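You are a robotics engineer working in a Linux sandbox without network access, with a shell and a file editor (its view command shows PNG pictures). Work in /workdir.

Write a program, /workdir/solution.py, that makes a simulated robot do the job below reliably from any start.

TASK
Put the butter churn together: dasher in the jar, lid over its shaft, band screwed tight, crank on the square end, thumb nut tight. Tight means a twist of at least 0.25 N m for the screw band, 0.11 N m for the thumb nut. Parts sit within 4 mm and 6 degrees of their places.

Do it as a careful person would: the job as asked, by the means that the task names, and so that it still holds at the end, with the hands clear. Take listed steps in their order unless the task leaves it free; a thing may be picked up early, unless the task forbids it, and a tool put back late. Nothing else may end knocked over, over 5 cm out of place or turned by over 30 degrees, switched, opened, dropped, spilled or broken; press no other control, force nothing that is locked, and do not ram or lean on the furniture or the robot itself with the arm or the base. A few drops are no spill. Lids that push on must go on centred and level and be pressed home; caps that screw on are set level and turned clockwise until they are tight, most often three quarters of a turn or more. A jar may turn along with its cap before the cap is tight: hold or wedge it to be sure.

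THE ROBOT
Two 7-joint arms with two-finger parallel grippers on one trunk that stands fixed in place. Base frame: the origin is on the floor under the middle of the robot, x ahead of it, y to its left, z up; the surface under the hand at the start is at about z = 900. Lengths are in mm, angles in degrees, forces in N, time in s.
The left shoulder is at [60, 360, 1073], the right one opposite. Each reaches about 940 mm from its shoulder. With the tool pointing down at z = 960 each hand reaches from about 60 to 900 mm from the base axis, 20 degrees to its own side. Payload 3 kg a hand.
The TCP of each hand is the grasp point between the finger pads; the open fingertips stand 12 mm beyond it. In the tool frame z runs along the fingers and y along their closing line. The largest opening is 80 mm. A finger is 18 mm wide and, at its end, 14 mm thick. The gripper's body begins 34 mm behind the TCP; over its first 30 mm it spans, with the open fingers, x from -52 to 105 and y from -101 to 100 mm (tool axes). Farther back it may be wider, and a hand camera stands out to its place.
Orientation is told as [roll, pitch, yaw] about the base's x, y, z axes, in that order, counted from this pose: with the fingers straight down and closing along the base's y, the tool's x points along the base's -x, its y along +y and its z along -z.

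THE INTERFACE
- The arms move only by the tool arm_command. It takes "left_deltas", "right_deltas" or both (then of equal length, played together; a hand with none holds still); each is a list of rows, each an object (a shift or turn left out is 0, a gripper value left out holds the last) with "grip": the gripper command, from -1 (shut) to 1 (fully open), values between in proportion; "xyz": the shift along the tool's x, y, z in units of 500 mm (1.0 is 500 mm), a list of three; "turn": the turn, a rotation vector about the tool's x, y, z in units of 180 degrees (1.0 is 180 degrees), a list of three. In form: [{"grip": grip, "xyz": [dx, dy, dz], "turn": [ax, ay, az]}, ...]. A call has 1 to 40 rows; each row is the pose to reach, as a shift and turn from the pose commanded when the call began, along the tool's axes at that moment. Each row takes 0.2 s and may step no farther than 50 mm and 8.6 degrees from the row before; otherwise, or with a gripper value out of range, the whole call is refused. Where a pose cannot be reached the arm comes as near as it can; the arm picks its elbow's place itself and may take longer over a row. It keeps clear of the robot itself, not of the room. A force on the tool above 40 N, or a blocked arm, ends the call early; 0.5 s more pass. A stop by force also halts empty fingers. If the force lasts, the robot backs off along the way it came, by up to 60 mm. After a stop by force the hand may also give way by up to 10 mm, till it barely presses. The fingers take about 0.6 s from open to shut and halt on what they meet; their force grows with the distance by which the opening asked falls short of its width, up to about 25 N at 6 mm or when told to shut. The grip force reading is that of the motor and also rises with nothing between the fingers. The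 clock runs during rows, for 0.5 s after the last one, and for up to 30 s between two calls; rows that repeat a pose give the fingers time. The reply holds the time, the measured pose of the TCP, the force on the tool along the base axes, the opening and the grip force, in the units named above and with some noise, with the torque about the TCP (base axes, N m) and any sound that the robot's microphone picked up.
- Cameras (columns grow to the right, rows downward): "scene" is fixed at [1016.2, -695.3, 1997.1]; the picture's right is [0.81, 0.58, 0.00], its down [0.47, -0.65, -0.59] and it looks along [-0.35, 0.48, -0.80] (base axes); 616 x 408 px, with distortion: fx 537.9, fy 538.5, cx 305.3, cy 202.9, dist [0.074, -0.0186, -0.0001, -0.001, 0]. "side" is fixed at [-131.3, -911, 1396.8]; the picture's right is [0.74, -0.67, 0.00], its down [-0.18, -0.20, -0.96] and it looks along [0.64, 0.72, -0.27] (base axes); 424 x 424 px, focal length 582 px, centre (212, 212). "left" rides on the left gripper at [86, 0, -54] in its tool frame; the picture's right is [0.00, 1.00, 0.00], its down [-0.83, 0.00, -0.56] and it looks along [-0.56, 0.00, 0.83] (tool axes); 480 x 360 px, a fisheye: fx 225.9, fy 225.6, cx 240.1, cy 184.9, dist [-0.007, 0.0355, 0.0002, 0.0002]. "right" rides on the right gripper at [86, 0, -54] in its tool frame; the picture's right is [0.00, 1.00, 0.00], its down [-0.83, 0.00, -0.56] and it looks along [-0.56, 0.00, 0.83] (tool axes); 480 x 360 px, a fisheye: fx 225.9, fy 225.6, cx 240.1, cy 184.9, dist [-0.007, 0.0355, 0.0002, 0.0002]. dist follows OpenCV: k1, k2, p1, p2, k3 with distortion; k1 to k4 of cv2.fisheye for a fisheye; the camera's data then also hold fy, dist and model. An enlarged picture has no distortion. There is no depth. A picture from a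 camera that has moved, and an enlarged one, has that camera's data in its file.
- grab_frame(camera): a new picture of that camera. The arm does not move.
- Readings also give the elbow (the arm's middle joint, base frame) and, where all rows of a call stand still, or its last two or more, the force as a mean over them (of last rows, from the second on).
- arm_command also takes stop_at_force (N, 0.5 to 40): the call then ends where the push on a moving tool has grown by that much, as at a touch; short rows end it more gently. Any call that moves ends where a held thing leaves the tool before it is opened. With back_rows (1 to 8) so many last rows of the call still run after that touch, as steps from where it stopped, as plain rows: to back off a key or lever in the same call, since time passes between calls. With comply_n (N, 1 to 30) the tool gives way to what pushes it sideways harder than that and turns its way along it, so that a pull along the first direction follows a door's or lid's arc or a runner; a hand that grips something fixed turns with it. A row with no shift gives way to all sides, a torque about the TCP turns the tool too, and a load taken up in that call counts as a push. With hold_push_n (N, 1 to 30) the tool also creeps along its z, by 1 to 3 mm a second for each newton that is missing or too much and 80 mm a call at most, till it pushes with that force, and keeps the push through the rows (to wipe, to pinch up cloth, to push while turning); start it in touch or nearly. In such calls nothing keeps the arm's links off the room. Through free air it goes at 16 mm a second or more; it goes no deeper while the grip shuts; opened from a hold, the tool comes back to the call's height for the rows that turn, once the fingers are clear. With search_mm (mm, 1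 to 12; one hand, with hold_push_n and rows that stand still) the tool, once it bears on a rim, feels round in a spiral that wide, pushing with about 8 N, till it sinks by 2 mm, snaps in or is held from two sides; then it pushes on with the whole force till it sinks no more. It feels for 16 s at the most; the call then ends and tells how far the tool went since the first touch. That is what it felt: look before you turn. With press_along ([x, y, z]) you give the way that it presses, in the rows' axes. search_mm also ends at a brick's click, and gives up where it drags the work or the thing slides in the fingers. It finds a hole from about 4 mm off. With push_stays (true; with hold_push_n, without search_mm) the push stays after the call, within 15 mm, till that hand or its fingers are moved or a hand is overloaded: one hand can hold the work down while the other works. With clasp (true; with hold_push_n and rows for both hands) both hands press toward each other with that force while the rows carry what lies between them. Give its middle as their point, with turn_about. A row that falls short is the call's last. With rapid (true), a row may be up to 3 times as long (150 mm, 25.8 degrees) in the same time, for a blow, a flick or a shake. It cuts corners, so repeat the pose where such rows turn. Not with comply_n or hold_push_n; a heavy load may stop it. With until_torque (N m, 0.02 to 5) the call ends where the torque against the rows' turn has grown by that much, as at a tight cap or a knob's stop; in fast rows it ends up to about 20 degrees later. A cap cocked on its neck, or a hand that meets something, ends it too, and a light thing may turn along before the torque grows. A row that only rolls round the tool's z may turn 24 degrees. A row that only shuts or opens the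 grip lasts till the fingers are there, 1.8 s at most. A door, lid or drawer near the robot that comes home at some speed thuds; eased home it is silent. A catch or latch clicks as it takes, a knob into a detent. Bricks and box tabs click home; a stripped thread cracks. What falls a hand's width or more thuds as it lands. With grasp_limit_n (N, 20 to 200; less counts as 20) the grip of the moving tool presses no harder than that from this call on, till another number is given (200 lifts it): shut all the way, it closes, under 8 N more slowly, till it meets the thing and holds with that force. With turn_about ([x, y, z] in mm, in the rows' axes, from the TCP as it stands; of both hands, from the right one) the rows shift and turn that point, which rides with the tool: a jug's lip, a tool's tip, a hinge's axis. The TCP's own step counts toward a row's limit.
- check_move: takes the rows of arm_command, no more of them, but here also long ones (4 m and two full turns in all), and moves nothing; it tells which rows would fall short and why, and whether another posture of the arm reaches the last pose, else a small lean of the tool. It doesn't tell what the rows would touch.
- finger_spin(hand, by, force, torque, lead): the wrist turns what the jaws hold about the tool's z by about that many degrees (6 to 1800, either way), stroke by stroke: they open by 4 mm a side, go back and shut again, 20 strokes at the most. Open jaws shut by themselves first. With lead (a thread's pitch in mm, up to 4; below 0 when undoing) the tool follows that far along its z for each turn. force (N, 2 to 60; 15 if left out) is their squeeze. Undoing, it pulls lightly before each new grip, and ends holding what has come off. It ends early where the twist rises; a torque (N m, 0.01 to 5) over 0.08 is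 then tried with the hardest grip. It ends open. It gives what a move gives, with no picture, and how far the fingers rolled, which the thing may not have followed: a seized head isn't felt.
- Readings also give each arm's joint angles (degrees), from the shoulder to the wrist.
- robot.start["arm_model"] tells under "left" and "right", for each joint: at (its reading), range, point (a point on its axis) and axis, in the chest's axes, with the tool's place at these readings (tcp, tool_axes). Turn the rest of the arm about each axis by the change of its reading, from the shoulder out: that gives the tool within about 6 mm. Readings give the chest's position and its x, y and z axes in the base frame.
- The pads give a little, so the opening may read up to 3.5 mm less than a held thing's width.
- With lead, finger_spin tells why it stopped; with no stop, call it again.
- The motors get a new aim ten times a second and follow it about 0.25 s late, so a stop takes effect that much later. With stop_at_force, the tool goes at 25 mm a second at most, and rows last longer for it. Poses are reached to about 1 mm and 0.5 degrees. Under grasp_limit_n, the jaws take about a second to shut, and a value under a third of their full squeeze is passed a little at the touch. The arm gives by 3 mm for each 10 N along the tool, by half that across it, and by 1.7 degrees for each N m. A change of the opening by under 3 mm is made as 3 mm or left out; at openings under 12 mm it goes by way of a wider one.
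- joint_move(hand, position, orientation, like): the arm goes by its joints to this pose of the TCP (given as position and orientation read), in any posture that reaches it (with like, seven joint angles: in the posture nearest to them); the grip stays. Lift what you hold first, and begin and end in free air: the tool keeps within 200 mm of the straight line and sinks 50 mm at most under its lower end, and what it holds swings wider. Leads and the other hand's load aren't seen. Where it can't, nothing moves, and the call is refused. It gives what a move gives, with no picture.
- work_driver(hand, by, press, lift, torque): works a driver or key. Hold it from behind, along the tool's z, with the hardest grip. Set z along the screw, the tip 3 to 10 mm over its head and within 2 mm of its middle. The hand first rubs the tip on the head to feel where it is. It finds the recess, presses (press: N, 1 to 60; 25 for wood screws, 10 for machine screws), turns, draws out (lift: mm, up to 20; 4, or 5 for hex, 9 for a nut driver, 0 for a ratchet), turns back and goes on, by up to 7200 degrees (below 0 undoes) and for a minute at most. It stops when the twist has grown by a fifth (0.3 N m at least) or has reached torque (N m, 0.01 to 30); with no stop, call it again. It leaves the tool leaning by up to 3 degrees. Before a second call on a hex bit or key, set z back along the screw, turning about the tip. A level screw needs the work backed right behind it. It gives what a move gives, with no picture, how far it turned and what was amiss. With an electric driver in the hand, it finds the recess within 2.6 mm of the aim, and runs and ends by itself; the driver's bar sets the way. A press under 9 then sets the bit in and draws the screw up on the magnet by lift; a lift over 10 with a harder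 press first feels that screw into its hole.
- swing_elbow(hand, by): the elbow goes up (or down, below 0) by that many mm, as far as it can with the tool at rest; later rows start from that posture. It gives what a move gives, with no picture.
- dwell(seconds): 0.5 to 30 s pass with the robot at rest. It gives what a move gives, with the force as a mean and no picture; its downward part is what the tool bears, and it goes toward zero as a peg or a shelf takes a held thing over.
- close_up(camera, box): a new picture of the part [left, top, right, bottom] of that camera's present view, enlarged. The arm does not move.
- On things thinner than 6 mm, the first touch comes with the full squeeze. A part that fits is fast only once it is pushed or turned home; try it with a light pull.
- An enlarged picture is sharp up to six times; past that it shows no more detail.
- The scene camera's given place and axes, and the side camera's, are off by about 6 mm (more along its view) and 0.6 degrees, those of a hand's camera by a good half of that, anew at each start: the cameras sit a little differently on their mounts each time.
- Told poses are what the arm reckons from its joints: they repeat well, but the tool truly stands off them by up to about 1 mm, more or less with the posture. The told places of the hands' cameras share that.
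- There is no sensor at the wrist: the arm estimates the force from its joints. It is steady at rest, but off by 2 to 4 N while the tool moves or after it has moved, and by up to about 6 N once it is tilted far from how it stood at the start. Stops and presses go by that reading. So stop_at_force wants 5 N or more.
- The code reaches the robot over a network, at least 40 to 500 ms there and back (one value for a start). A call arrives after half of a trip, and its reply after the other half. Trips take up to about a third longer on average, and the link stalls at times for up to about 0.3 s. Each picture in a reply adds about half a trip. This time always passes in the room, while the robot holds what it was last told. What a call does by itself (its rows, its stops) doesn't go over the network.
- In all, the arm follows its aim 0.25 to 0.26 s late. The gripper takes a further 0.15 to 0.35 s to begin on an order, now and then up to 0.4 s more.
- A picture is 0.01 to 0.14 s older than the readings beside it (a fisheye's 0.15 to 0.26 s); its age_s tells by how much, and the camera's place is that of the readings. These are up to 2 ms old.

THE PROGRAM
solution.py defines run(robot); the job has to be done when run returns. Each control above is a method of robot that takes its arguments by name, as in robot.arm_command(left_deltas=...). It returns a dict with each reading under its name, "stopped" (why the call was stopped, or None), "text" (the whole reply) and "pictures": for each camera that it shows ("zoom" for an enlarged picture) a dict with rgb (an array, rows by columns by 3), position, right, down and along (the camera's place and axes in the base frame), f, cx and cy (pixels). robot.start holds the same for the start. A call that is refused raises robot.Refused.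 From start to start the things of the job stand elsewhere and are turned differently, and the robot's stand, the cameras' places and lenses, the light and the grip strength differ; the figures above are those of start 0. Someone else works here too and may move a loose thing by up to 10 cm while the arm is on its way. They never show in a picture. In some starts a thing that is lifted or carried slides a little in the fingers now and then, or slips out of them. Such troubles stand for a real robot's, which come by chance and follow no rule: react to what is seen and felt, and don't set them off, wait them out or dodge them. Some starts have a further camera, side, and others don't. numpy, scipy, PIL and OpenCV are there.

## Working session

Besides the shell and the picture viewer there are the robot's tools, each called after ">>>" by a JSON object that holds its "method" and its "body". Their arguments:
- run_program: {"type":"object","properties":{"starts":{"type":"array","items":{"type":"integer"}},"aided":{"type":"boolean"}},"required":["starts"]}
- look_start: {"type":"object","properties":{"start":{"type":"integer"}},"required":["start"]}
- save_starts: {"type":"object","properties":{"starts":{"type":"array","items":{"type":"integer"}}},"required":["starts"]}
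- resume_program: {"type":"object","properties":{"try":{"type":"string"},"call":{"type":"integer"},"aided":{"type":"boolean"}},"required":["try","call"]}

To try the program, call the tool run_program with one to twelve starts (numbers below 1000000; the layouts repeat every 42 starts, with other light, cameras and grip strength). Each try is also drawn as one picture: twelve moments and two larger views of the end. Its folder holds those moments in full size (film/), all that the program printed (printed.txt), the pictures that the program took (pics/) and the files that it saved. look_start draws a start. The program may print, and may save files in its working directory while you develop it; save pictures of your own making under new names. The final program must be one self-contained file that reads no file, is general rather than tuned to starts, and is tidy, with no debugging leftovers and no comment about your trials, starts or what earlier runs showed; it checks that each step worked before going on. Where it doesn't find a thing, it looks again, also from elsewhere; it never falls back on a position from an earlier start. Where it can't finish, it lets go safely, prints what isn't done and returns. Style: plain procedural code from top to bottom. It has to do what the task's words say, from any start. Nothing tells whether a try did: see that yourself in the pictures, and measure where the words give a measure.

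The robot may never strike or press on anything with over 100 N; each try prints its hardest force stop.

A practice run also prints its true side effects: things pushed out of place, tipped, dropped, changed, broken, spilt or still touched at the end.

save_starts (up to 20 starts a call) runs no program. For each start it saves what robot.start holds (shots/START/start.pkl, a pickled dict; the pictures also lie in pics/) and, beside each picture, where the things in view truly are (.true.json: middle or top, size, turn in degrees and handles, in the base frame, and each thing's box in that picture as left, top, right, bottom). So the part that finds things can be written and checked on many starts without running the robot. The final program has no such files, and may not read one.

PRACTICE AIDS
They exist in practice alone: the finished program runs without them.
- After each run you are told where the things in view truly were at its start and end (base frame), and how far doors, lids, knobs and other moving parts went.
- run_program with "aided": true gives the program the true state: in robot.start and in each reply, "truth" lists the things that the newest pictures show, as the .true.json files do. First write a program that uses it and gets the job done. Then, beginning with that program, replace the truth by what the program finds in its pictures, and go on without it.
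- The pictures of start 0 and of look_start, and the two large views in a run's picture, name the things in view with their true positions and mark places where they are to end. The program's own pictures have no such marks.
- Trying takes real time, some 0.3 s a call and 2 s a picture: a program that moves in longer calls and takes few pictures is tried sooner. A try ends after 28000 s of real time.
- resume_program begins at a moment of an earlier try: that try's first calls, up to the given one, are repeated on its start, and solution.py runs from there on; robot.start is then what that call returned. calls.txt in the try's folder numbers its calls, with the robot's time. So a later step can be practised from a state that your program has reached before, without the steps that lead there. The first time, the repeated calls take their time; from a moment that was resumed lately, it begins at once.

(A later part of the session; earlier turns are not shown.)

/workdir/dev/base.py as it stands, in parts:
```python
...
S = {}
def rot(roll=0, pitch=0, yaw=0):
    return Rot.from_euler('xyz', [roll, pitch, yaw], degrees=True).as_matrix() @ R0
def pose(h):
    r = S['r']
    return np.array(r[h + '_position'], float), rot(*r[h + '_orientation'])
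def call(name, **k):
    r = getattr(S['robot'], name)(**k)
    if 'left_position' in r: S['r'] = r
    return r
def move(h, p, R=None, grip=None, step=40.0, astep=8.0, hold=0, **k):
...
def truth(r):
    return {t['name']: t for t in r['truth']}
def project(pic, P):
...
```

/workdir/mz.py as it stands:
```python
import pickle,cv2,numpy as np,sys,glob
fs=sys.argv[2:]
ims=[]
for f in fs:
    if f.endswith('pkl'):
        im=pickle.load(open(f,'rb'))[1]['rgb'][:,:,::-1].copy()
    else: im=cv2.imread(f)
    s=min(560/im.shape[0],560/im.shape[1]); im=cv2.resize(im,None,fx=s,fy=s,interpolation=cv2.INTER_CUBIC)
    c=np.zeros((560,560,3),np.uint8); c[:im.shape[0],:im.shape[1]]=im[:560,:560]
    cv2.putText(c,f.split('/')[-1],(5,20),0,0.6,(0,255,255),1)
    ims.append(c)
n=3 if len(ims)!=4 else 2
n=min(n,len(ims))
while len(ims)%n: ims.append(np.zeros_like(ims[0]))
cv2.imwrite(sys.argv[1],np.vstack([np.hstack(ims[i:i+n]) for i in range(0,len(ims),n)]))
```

View /workdir/v/m1.png

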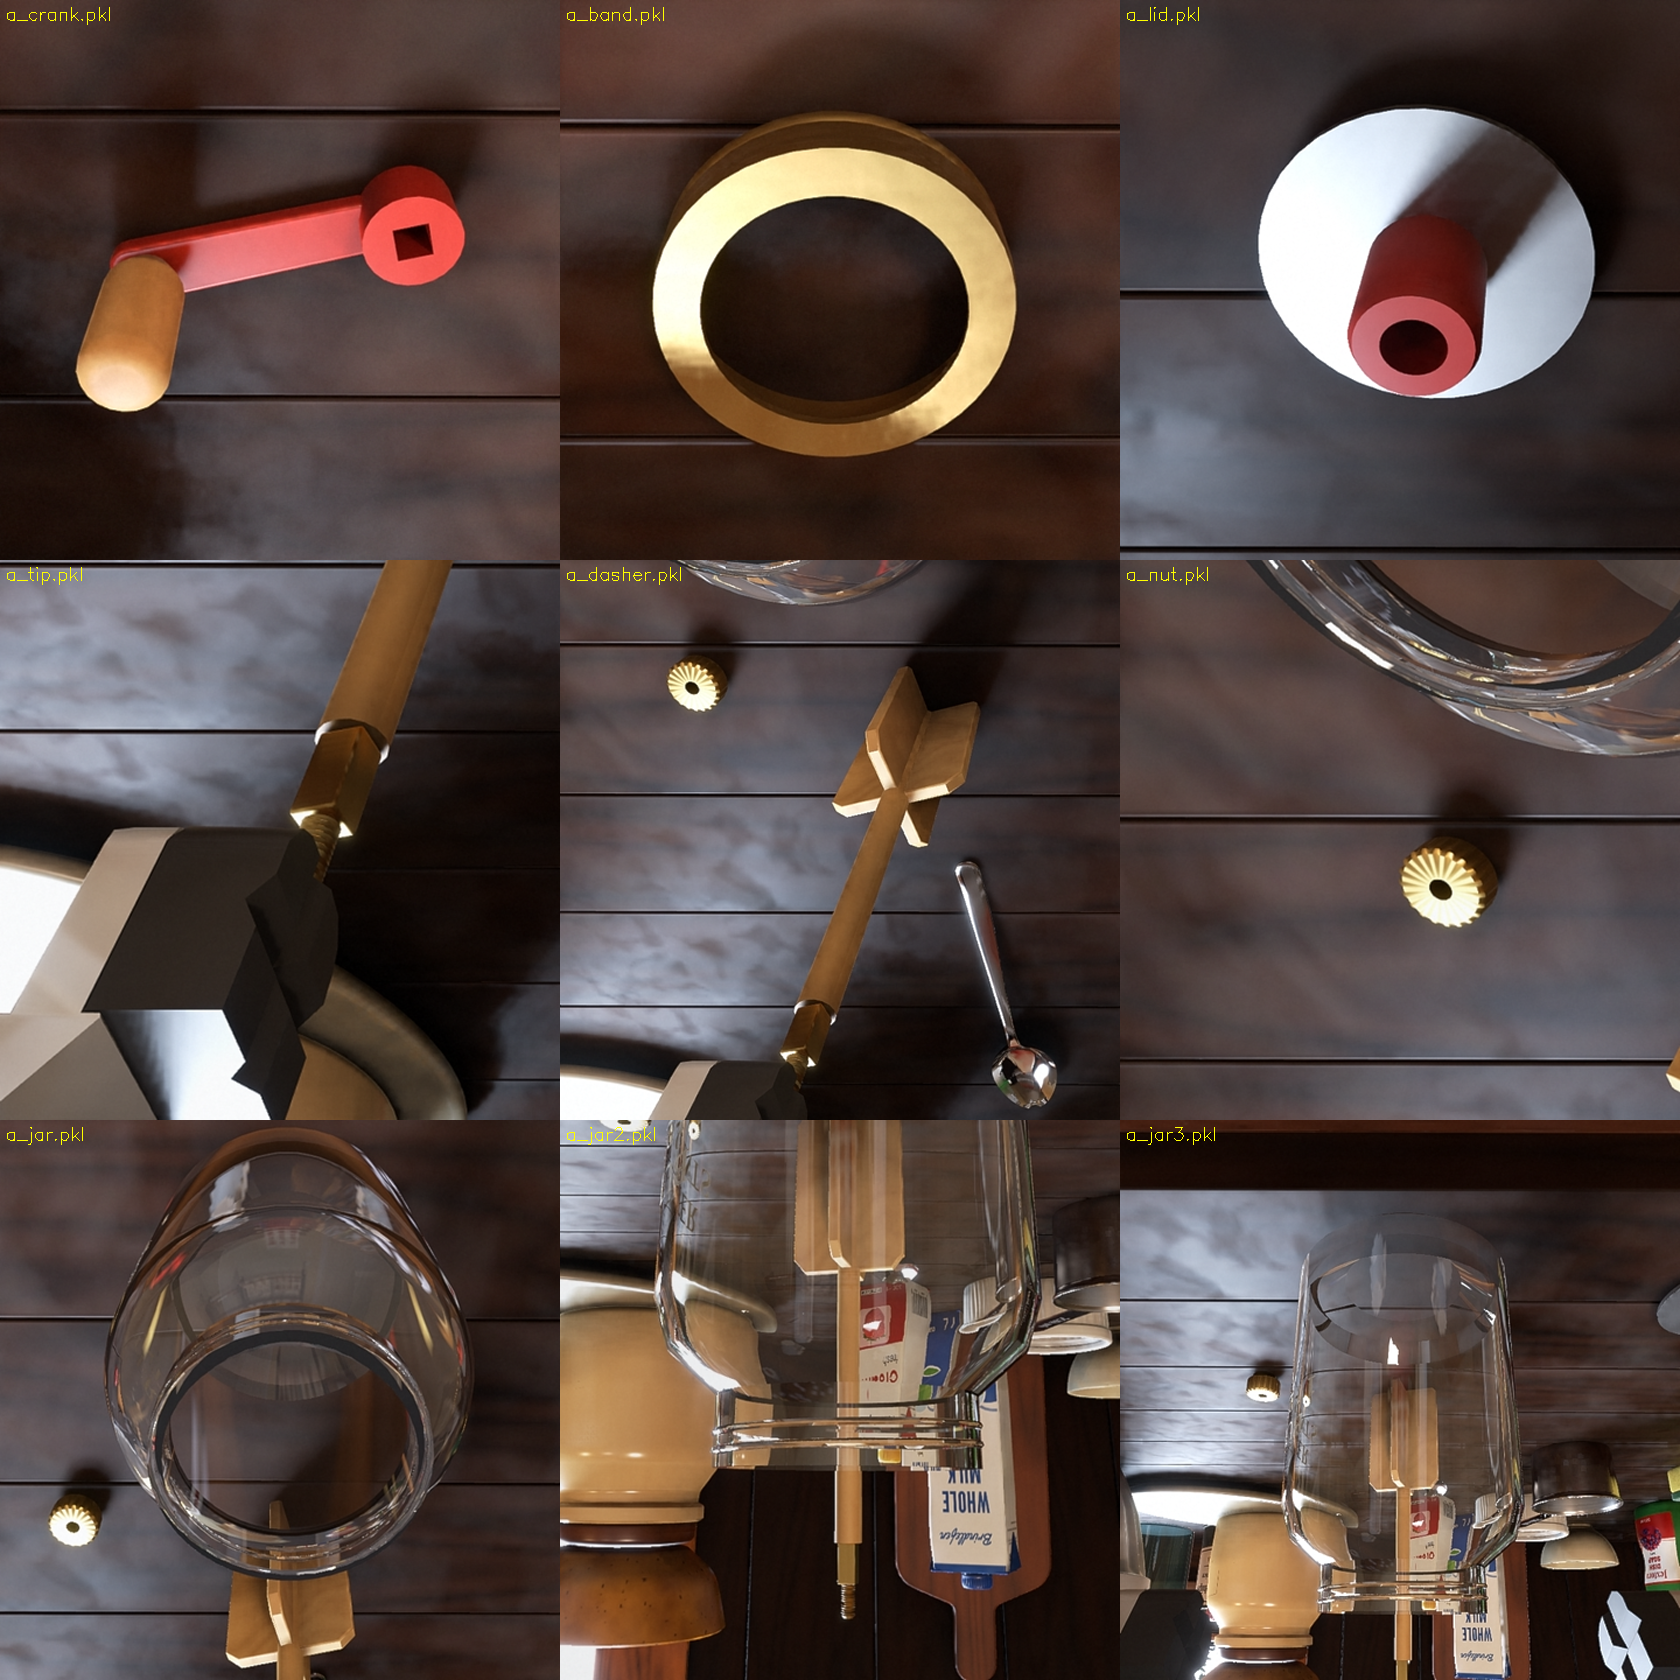

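```bash
cd /workdir; cat > lst2.py <<'E'
import pickle,json,glob,sys,os,numpy as np
P=['churn jar','wooden dasher','churn lid','screw band','crank','thumb nut']
for i in range(30):
    T={}
    for f in glob.glob(f'shots/{i}/pics/*.true.json'):
        for t in json.load(open(f))['things']: T[t['name']]=t
    o=' '.join(f"{n.split()[-1]}{[int(x) for x in T[n]['centre'][:2]]}{int(T[n].get('yaw',0))}" for n in sorted(T) if n not in P)
    d=lambda n,s:int(np.hypot(T[n]['centre'][0]-60,T[n]['centre'][1]-s))
    print(i,' '.join(f"{n.split()[-1]} {d(n,360)}/{d(n,-360)}" for n in P),'|',o)
E
python3 lst2.py; python3 - <<'E'
import json,glob
for f in glob.glob('/workdir/shots/20/pics/*.true.json'):
    for t in json.load(open(f))['things']: print(t)
    break
E
```

```text
0 jar 707/695 dasher 817/810 lid 648/795 band 940/655 crank 866/667 nut 847/755 | strainer[920, -341]-38 bowl[961, -374]-90 shaker[916, -494]-90
1 jar 742/706 dasher 770/843 lid 671/794 band 905/711 crank 834/827 nut 936/647 | 
2 jar 771/794 dasher 731/891 lid 717/959 band 879/773 crank 806/681 nut 977/878 | 
3 jar 476/714 dasher 599/680 lid 778/650 band 750/502 crank 662/620 nut 712/699 | cup[820, 140]-15 strainer[770, -341]-38 sponge[800, 310]0
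4 jar 814/721 dasher 632/770 lid 673/713 band 722/605 crank 790/847 nut 861/606 | cup[920, 90]-15 sponge[900, 260]0
5 jar 823/759 dasher 647/835 lid 720/798 band 864/651 crank 969/732 nut 962/649 | strainer[920, -391]-38
6 jar 729/687 dasher 607/803 lid 583/684 band 782/582 crank 624/616 nut 702/573 | strainer[820, -341]-38
7 jar 587/754 dasher 612/666 lid 546/850 band 741/530 crank 646/568 nut 697/742 | cup[820, 240]-15 strainer[770, -241]-38 bowl[811, -274]-90 sponge[800, 410]0 spoon[810, 120]10
8 jar 689/690 dasher 700/822 lid 564/748 band 866/697 crank 953/679 nut 805/747 | strainer[870, -341]-38
9 jar 574/654 dasher 605/809 lid 496/784 band 755/569 crank 674/758 nut 658/605 | cup[820, 240]-15 strainer[770, -241]-38
10 jar 610/673 dasher 676/794 lid 599/848 band 754/591 crank 818/531 nut 731/699 | cup[870, 190]-15 strainer[820, -291]-38
11 jar 704/697 dasher 599/838 lid 572/692 band 892/601 crank 775/660 nut 642/749 | cup[870, 190]-15 strainer[820, -291]-38 sponge[850, 360]0
12 jar 761/818 dasher 788/935 lid 687/932 band 770/634 crank 833/744 nut 849/692 | 
13 jar 706/713 dasher 706/835 lid 598/739 band 726/595 crank 834/666 nut 853/539 | cup[870, 140]-15 strainer[820, -341]-38 sponge[850, 310]0
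14 jar 617/669 dasher 643/803 lid 484/730 band 790/538 crank 798/681 nut 657/543 | cup[820, 190]-15 strainer[770, -291]-38 bowl[811, -324]-90
15 jar 751/622 dasher 763/808 lid 640/783 band 845/736 crank 900/564 nut 954/744 | 
16 jar 778/726 dasher 688/584 lid 691/876 band 626/737 crank 796/604 nut 922/683 | 
17 jar 532/827 dasher 651/882 lid 565/752 band 650/664 crank 830/628 nut 758/798 | strainer[820, -241]-38 bowl[861, -274]-90
18 jar 760/801 dasher 765/935 lid 662/859 band 960/758 crank 993/855 nut 1022/750 | 
19 jar 624/629 dasher 587/716 lid 762/564 band 759/686 crank 877/664 nut 756/768 | cup[870, 140]-15 strainer[820, -341]-38 bowl[861, -374]-90 sponge[850, 310]0
20 jar 589/605 dasher 688/713 lid 541/692 band 766/503 crank 867/547 nut 674/521 | carton[980, 90]-55 lid[980, 90]-55 cup[820, 190]-15 strainer[770, -291]-38 bowl[811, -324]-90 dish[980, 210]-90 shaker[766, -444]-90 sponge[800, 360]0 spoon[810, 70]10 drawer[695, 125]0
21 jar 649/663 dasher 777/760 lid 547/709 band 762/573 crank 812/691 nut 672/789 | strainer[820, -291]-38
22 jar 705/669 dasher 678/760 lid 778/591 band 882/523 crank 892/676 nut 652/542 | strainer[820, -391]-38
23 jar 751/733 dasher 627/764 lid 809/663 band 856/583 crank 720/610 nut 942/711 | 
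24 jar 559/737 dasher 617/921 lid 662/816 band 720/620 crank 681/677 nut 637/699 | cup[870, 240]-15 strainer[820, -241]-38 bowl[861, -274]-90 sponge[850, 410]0
25 jar 707/785 dasher 734/992 lid 793/933 band 803/758 crank 898/909 nut 904/794 | 
26 jar 601/750 dasher 714/714 lid 587/849 band 798/682 crank 850/524 nut 664/594 | strainer[820, -291]-38
27 jar 743/744 dasher 639/867 lid 650/800 band 914/603 crank 808/667 nut 780/566 | cup[920, 190]-15 sponge[900, 360]0 spoon[910, 70]10
28 jar 757/657 dasher 625/629 lid 678/760 band 857/563 crank 889/716 nut 689/526 | cup[870, 90]-15 strainer[820, -391]-38 bowl[861, -424]-90 shaker[816, -544]-90 sponge[850, 260]0
29 jar 704/758 dasher 629/914 lid 633/800 band 738/635 crank 791/730 nut 860/713 | cup[920, 240]-15 strainer[870, -241]-38 bowl[911, -274]-90
{'name': 'churn jar', 'centre': [537.0, 13.0, 975.0], 'size': [94.0, 94.0, 150.0], 'yaw': 52.0, 'tilt': 0, 'foot_top_z': [900.0, 1050.0], 'box': [226, 191, 280, 283]}
{'name': 'wooden dasher', 'centre': [661.0, 24.0, 999.0], 'size': [51.0, 51.0, 198.0], 'yaw': 143.0, 'tilt': 0, 'foot_top_z': [900.0, 1097.0], 'box': [302, 183, 333, 296]}
{'name': 'churn lid', 'centre': [550.0, 129.0, 916.0], 'size': [62.0, 62.0, 32.0], 'yaw': -97.0, 'tilt': 0, 'foot_top_z': [900.0, 932.0], 'box': [278, 235, 302, 257]}
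{'name': 'crank', 'centre': [606.0, -314.0, 921.0], 'size': [74.0, 19.0, 42.0], 'yaw': 20.0, 'tilt': 0, 'foot_top_z': [900.0, 942.0], 'box': [137, 365, 192, 399]}
{'name': 'screw band', 'centre': [547.0, -232.0, 908.0], 'size': [69.0, 69.0, 16.0], 'yaw': 21.0, 'tilt': 0, 'foot_top_z': [900.0, 916.0], 'box': [148, 318, 194, 356]}
{'name': 'thumb nut', 'centre': [527.0, -127.0, 907.0], 'size': [21.0, 21.0, 14.0], 'yaw': 67.0, 'tilt': 0, 'foot_top_z': [900.0, 914.0], 'box': [196, 294, 209, 307]}
{'name': 'measuring cup', 'centre': [820.0, 190.0, 926.0], 'size': [165.0, 78.0, 52.0], 'yaw': -15.0, 'tilt': 0, 'foot_top_z': [900.0, 952.0], 'handles': [[867.0, 177.0, 950.0]], 'box': [393, 236, 424, 279]}
{'name': 'sponge', 'centre': [800.0, 360.0, 916.0], 'corners': [[849.0, 382.0, 903.0], [761.0, 397.0, 903.0], [751.0, 338.0, 917.0], [839.0, 323.0, 929.0]], 'top_z': 932.0, 'box': [417, 223, 424, 237]}
{'name': 'mesh strainer', 'centre': [770.0, -291.0, 1018.0], 'size': [409.0, 208.0, 85.0], 'yaw': -38.0, 'tilt': 0, 'foot_top_z': [975.0, 1061.0], 'box': [211, 237, 424, 424]}
{'name': 'spoon', 'centre': [810.0, 70.0, 909.0], 'size': [189.0, 39.0, 18.0], 'yaw': 10.0, 'tilt': 0, 'foot_top_z': [900.0, 918.0], 'handles': [[784.0, 65.0, 908.0]], 'box': [353, 291, 424, 302]}
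{'name': 'lid', 'centre': [980.0, 90.0, 1031.0], 'size': [27.0, 27.0, 11.0], 'yaw': -55.0, 'tilt': 0, 'foot_top_z': [1025.0, 1036.0]}
{'name': 'mixing bowl', 'centre': [811.0, -324.0, 974.0], 'size': [244.0, 240.0, 149.0], 'yaw': -90.0, 'tilt': 0, 'foot_top_z': [900.0, 1049.0], 'box': [190, 294, 424, 424]}
{'name': 'heavy cream carton', 'centre': [980.0, 90.0, 966.0], 'size': [57.0, 57.0, 133.0], 'yaw': -55.0, 'tilt': 0, 'foot_top_z': [900.0, 1033.0]}
{'name': 'top drawer', 'centre': [695.0, 125.0, 778.0], 'handles': [[468.0, 125.0, 796.0]], 'moves': 'slides', 'axis': [-1.0, 0.0, 0.0], 'now': 0.0, 'shut_open': [0.0, 465.0]}
{'name': 'raisin dish', 'centre': [980.0, 210.0, 923.0], 'size': [90.0, 88.0, 46.0], 'yaw': -90.0, 'tilt': 0, 'foot_top_z': [900.0, 946.0]}
{'name': 'salt shaker', 'centre': [766.0, -444.0, 935.0], 'size': [38.0, 38.0, 70.0], 'yaw': -90.0, 'tilt': 0, 'foot_top_z': [900.0, 970.0]}
```

View /workdir/runs/003_start0/film.png

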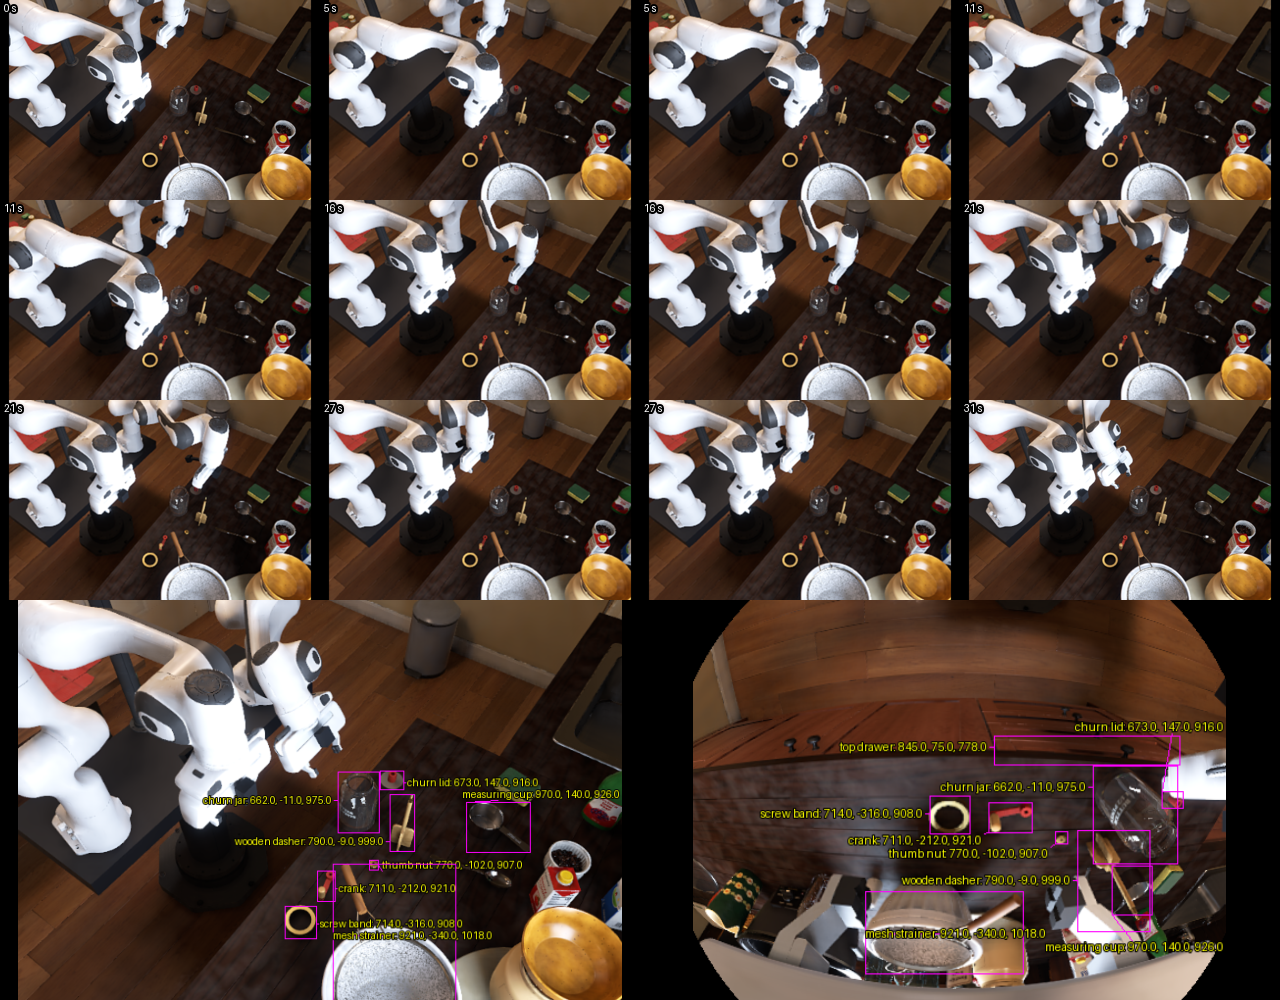

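```bash
cd /workdir; cat > dev/e2.py <<'E'
def zoom(h, P, rad, name):
    pic = dict(S['r0']['pictures'][h]); p, R = pose(h)
    pic['position'] = p + R @ [86, 0, -54]; pic['right'] = R @ [0, 1, 0]; pic['down'] = R @ [-.827, 0, -.562]; pic['along'] = R @ [-.562, 0, .827]
    u = project(pic, P); w = max(30, 226 * rad / np.linalg.norm(np.array(P) - pic['position']))
    r = call('close_up', camera=h, box=[int(max(0,u[0]-w)), int(max(0,u[1]-w)), int(min(480,u[0]+w)), int(min(360,u[1]+w))])
    z = r['pictures']['zoom']
    print(name, z['rgb'].shape, z['f'], list(r.keys())[:6], pose(h)[0], S['r'][h+'_orientation'])
    pickle.dump((pic, z, S['r'][h+'_position'], S['r'][h+'_orientation']), open(name + '.pkl', 'wb'))
def run(robot):
    S['robot'] = robot; S['r'] = S['r0'] = robot.start
    T = truth(robot.start)
    c = {k: np.array(v['centre']) for k, v in T.items()}
    h = 'left'
    p, R = pose(h)
    zoom(h, p + R @ [0, 50, -10], 40, 'f_a')
    zoom(h, p + R @ [0, -50, -10], 40, 'f_b')
    P = c['churn lid']
    k = 0
    for yaw, dx, dy, z, pit in [(0, 0, 0, 1110, 0), (60, 0, 0, 1110, 0), (120, 0, 0, 1110, 0), (170, 0, 0, 1110, 0), (60, 0, 0, 1110, 0), (0, 0, 0, 1110, 0), (-60, 0, 0, 1110, 0), (0, 0, 0, 1200, 0), (0, 80, 0, 1110, 0), (0, 0, 80, 1110, 0), (0, -60, 60, 1110, -30), (0, 0, 40, 1010, 0)]:
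        move(h, [P[0] + dx, P[1] + dy, z], rot(0, pit, yaw), hold=2)
        zoom(h, P, 40, 'c%02d' % k); k += 1
    move(h, [P[0], P[1]+40, 1150], rot())
    P = c['wooden dasher']
    move(h, [P[0]-20, P[1]+40, 1150], rot(0, -30, -60))
    move(h, [P[0]-20, P[1]+40, 1110], rot(0, -30, -60), hold=2)
    zoom(h, [P[0], P[1], 1083], 20, 'tip_a')
    zoom(h, [P[0], P[1], 940], 50, 'blade_a')
    move(h, [P[0]-20, P[1]+40, 1170], rot(0, -30, -60))
    move(h, [P[0]-20, P[1]+150, 1170], rot(0, 0, 0))
    move(h, [P[0]-20, P[1], 1130], rot(0, 0, 0), hold=2)
    zoom(h, [P[0], P[1], 1083], 20, 'tip_b')
    P = c['churn jar']
    move(h, [P[0]+20, P[1], 1130], rot(0, 0, 0), hold=2)
    zoom(h, [P[0], P[1], 1040], 50, 'jar_a')
    move(h, [P[0]+60, P[1], 1130], rot(0, 0, 0), hold=2)
    zoom(h, [P[0], P[1], 1040], 50, 'jar_b')
    move(h, [450, 300, 1200], rot(0, 0, 0), hold=2)
    h = 'right'
    move(h, [420, -130, 1100], rot(0, -30, 0))
    move(h, [420, -130, 960], rot(0, -35, 0), hold=2)
    zoom(h, c['thumb nut'], 18, 'nut_s')
    zoom(h, c['screw band'], 45, 'band_s')
    zoom(h, c['crank'], 45, 'crank_s')
    zoom(h, c['churn jar'], 90, 'jar_s')
    move(h, [420, 110, 960], rot(0, -35, 0), hold=2)
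    zoom(h, c['churn lid'], 40, 'lid_s')
    zoom(h, c['wooden dasher']*[1,1,0]+[0,0,940], 50, 'blade_s')
E
cat dev/base.py dev/e2.py > solution.py
```

```text
(no output)
```

>>> {"method": "run_program", "body": {"starts": [20], "aided": true}}

```text
start 20: the program ran to its end; ended at 56 s after 49 calls; force stops 0; side effects: none; picture: runs/004_start20/film.png
truly, at the start (base frame, mm): churn jar middle [537.0, 13.0, 975.0], turned 52.0 degrees; wooden dasher middle [661.0, 24.0, 999.0], turned 143.0 degrees; churn lid middle [550.0, 129.0, 916.0], turned -97.0 degrees; crank middle [606.0, -314.0, 921.0], turned 20.0 degrees; screw band middle [547.0, -232.0, 908.0], turned 21.0 degrees; thumb nut middle [527.0, -127.0, 907.0], turned 67.0 degrees; measuring cup middle [820.0, 190.0, 926.0], turned -15.0 degrees; sponge middle [800.0, 360.0, 916.0]; mesh strainer middle [770.0, -291.0, 1018.0], turned -38.0 degrees; spoon middle [810.0, 70.0, 909.0], turned 10.0 degrees; lid middle [980.0, 90.0, 1031.0], turned -55.0 degrees; mixing bowl middle [811.0, -324.0, 974.0], turned -90.0 degrees; heavy cream carton middle [980.0, 90.0, 966.0], turned -55.0 degrees; top drawer middle [695.0, 125.0, 778.0], slid to 0.0 (shut 0.0, open 465.0); raisin dish middle [980.0, 210.0, 923.0], turned -90.0 degrees; salt shaker middle [766.0, -444.0, 935.0], turned -90.0 degrees
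truly, at the end (base frame, mm): churn jar middle [537.0, 13.0, 975.0], turned 52.0 degrees; wooden dasher middle [661.0, 24.0, 999.0], turned 143.0 degrees; churn lid middle [550.0, 129.0, 916.0], turned -97.0 degrees; crank middle [606.0, -314.0, 921.0], turned 20.0 degrees; screw band middle [547.0, -232.0, 908.0], turned 21.0 degrees; thumb nut middle [527.0, -127.0, 907.0], turned 67.0 degrees; top drawer middle [695.0, 125.0, 778.0], slid to 0.0 (shut 0.0, open 465.0); measuring cup middle [820.0, 190.0, 926.0], turned -15.0 degrees; spoon middle [810.0, 70.0, 909.0], turned 10.0 degrees; second drawer middle [695.0, 125.0, 635.0], slid to 0.0 (shut 0.0, open 465.0)
truly, parts that move: top drawer slides from 0 (shut) to 465 (open) mm: 0 at the start, 0 to 0 on the way, 0 at the end; second drawer slides from 0 (shut) to 465 (open) mm: 0 at the start, 0 to 0 on the way, 0 at the end
 1568.4 ['stopped', 'text', '6.94 times; it has an f, cx and cy of its own', 'truth', 'pictures'] [ 549.9  128.5 1200.2] [0.0, 0.2, 0.1]
c08 (480, 480, 3) 1012.4 ['stopped', 'text', '4.48 times; it has an f, cx and cy of its own', 'truth', 'pictures'] [ 630.1  129.3 1110.1] [-0.1, -0.3, 0.0]
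c09 (480, 480, 3) 1388.5 ['stopped', 'text', '6.15 times; it has an f, cx and cy of its own', 'truth', 'pictures'] [ 550.   208.9 1110.8] [0.0, 0.2, -0.2]
c10 (480, 480, 3) 1158.4 ['stopped', 'text', '5.13 times; it has an f, cx and cy of its own', 'truth', 'pictures'] [ 490.7  189.1 1109.5] [0.3, -30.2, -0.3]
c11 (480, 480, 3) 946.6 ['stopped', 'text', '4.19 times; it has an f, cx and cy of its own', 'truth', 'pictures'] [ 549.7  168.9 1009.8] [-0.2, -0.1, 0.2]
tip_a (480, 480, 3) 1665.7 ['stopped', 'text', '7.37 times; it has an f, cx and cy of its own', 'truth', 'pictures'] [ 641.6   64.4 1109.6] [0.2, -29.9, -60.3]
blade_a (480, 480, 3) 856.9 ['stopped', 'text', '3.79 times; it has an f, cx and cy of its own', 'truth', 'pictures'] [ 641.6   64.4 1109.6] [0.2, -29.9, -60.3]
tip_b (480, 480, 3) 1662.5 ['stopped', 'text', '7.36 times; it has an f, cx and cy of its own', 'truth', 'pictures'] [ 640.1   23.8 1129. ] [-0.2, 0.0, -0.1]
jar_a (480, 480, 3) 678.4 ['stopped', 'text', '3.00 times; it has an f, cx and cy of its own', 'truth', 'pictures'] [ 556.8   13.3 1130.9] [0.1, 0.3, -0.2]
jar_b (480, 480, 3) 523.1 ['stopped', 'text', '2.32 times; it has an f, cx and cy of its own', 'truth', 'pictures'] [ 597.5   12.9 1129.9] [-0.2, 0.0, -0.2]
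nut_s (480, 480, 3) 1746.9 ['stopped', 'text', '7.73 times; it has an f, cx and cy of its own', 'truth', 'pictures'] [ 420.  -129.3  959.8] [0.2, -34.9, 0.1]
band_s (480, 480, 3) 1045.6 ['stopped', 'text', '4.63 times; it has an f, cx and cy of its own', 'truth', 'pictures'] [ 420.  -129.3  959.8] [0.2, -34.9, 0.1]
crank_s (480, 480, 3) 1144.5 ['stopped', 'text', '5.07 times; it has an f, cx and cy of its own', 'truth', 'pictures'] [ 420.  -129.3  959.8] [0.2, -34.9, 0.1]
jar_s (480, 480, 3) 230.2 ['stopped', 'text', '1.02 times; it has an f, cx and cy of its own', 'truth', 'pictures'] [ 420.  -129.3  959.8] [0.2, -34.9, 0.1]
lid_s (480, 480, 3) 1306.2 ['stopped', 'text', '5.78 times; it has an f, cx and cy of its own', 'truth', 'pictures'] [420.7 109.8 959. ] [-0.1, -34.9, 0.0]
blade_s (480, 480, 3) 1393.0 ['stopped', 'text', '6.17 times; it has an f, cx and cy of its own', 'truth', 'pictures'] [420.7 109.8 959. ] [-0.1, -34.9, 0.0]
```

```bash
cd /workdir; python3 mz.py v/m1.png runs/004_start20/{f_a,f_b,tip_a,tip_b,jar_a,jar_b,nut_s,band_s,crank_s}.pkl;  python3 mz.py v/m2.png runs/004_start20/{jar_s,lid_s,blade_s,blade_a,c00,c02}.pkl; head -12 runs/004_start20/printed.txt
```

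```text
f_a (480, 480, 3) 351.1 ['stopped', 'text', '1.55 times; it has an f, cx and cy of its own', 'truth', 'pictures'] [ 648.6  201.9 1212.9] [0.0, 0.0, 0.0]
f_b (480, 480, 3) 348.6 ['stopped', 'text', '1.54 times; it has an f, cx and cy of its own', 'truth', 'pictures'] [ 648.6  201.9 1212.9] [0.0, 0.0, 0.0]
c00 (480, 480, 3) 1430.1 ['stopped', 'text', '6.33 times; it has an f, cx and cy of its own', 'truth', 'pictures'] [ 549.5  128.9 1109.7] [0.0, 0.0, 0.0]
c01 (480, 480, 3) 1430.1 ['stopped', 'text', '6.33 times; it has an f, cx and cy of its own', 'truth', 'pictures'] [ 549.9  129.  1110.7] [0.0, -0.2, 59.9]
c02 (480, 480, 3) 1430.1 ['stopped', 'text', '6.33 times; it has an f, cx and cy of its own', 'truth', 'pictures'] [ 550.8  128.5 1109.8] [0.1, -0.1, 120.0]
c03 (480, 480, 3) 1430.1 ['stopped', 'text', '6.33 times; it has an f, cx and cy of its own', 'truth', 'pictures'] [ 550.2  129.8 1109.6] [0.2, 0.1, 142.3]
c04 (480, 480, 3) 1430.1 ['stopped', 'text', '6.33 times; it has an f, cx and cy of its own', 'truth', 'pictures'] [ 549.8  128.5 1109.9] [0.0, 0.0, 60.1]
c05 (480, 480, 3) 1430.1 ['stopped', 'text', '6.33 times; it has an f, cx and cy of its own', 'truth', 'pictures'] [ 550.3  128.9 1110.2] [0.0, 0.0, 0.0]
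c06 (480, 480, 3) 1430.1 ['stopped', 'text', '6.33 times; it has an f, cx and cy of its own', 'truth', 'pictures'] [ 549.7  129.5 1110.2] [0.0, 0.0, -60.0]
c07 (480, 480, 3) 1568.4 ['stopped', 'text', '6.94 times; it has an f, cx and cy of its own', 'truth', 'pictures'] [ 549.9  128.5 1200.2] [0.0, 0.2, 0.1]
c08 (480, 480, 3) 1012.4 ['stopped', 'text', '4.48 times; it has an f, cx and cy of its own', 'truth', 'pictures'] [ 630.1  129.3 1110.1] [-0.1, -0.3, 0.0]
c09 (480, 480, 3) 1388.5 ['stopped', 'text', '6.15 times; it has an f, cx and cy of its own', 'truth', 'pictures'] [ 550.   208.9 1110.8] [0.0, 0.2, -0.2]
```

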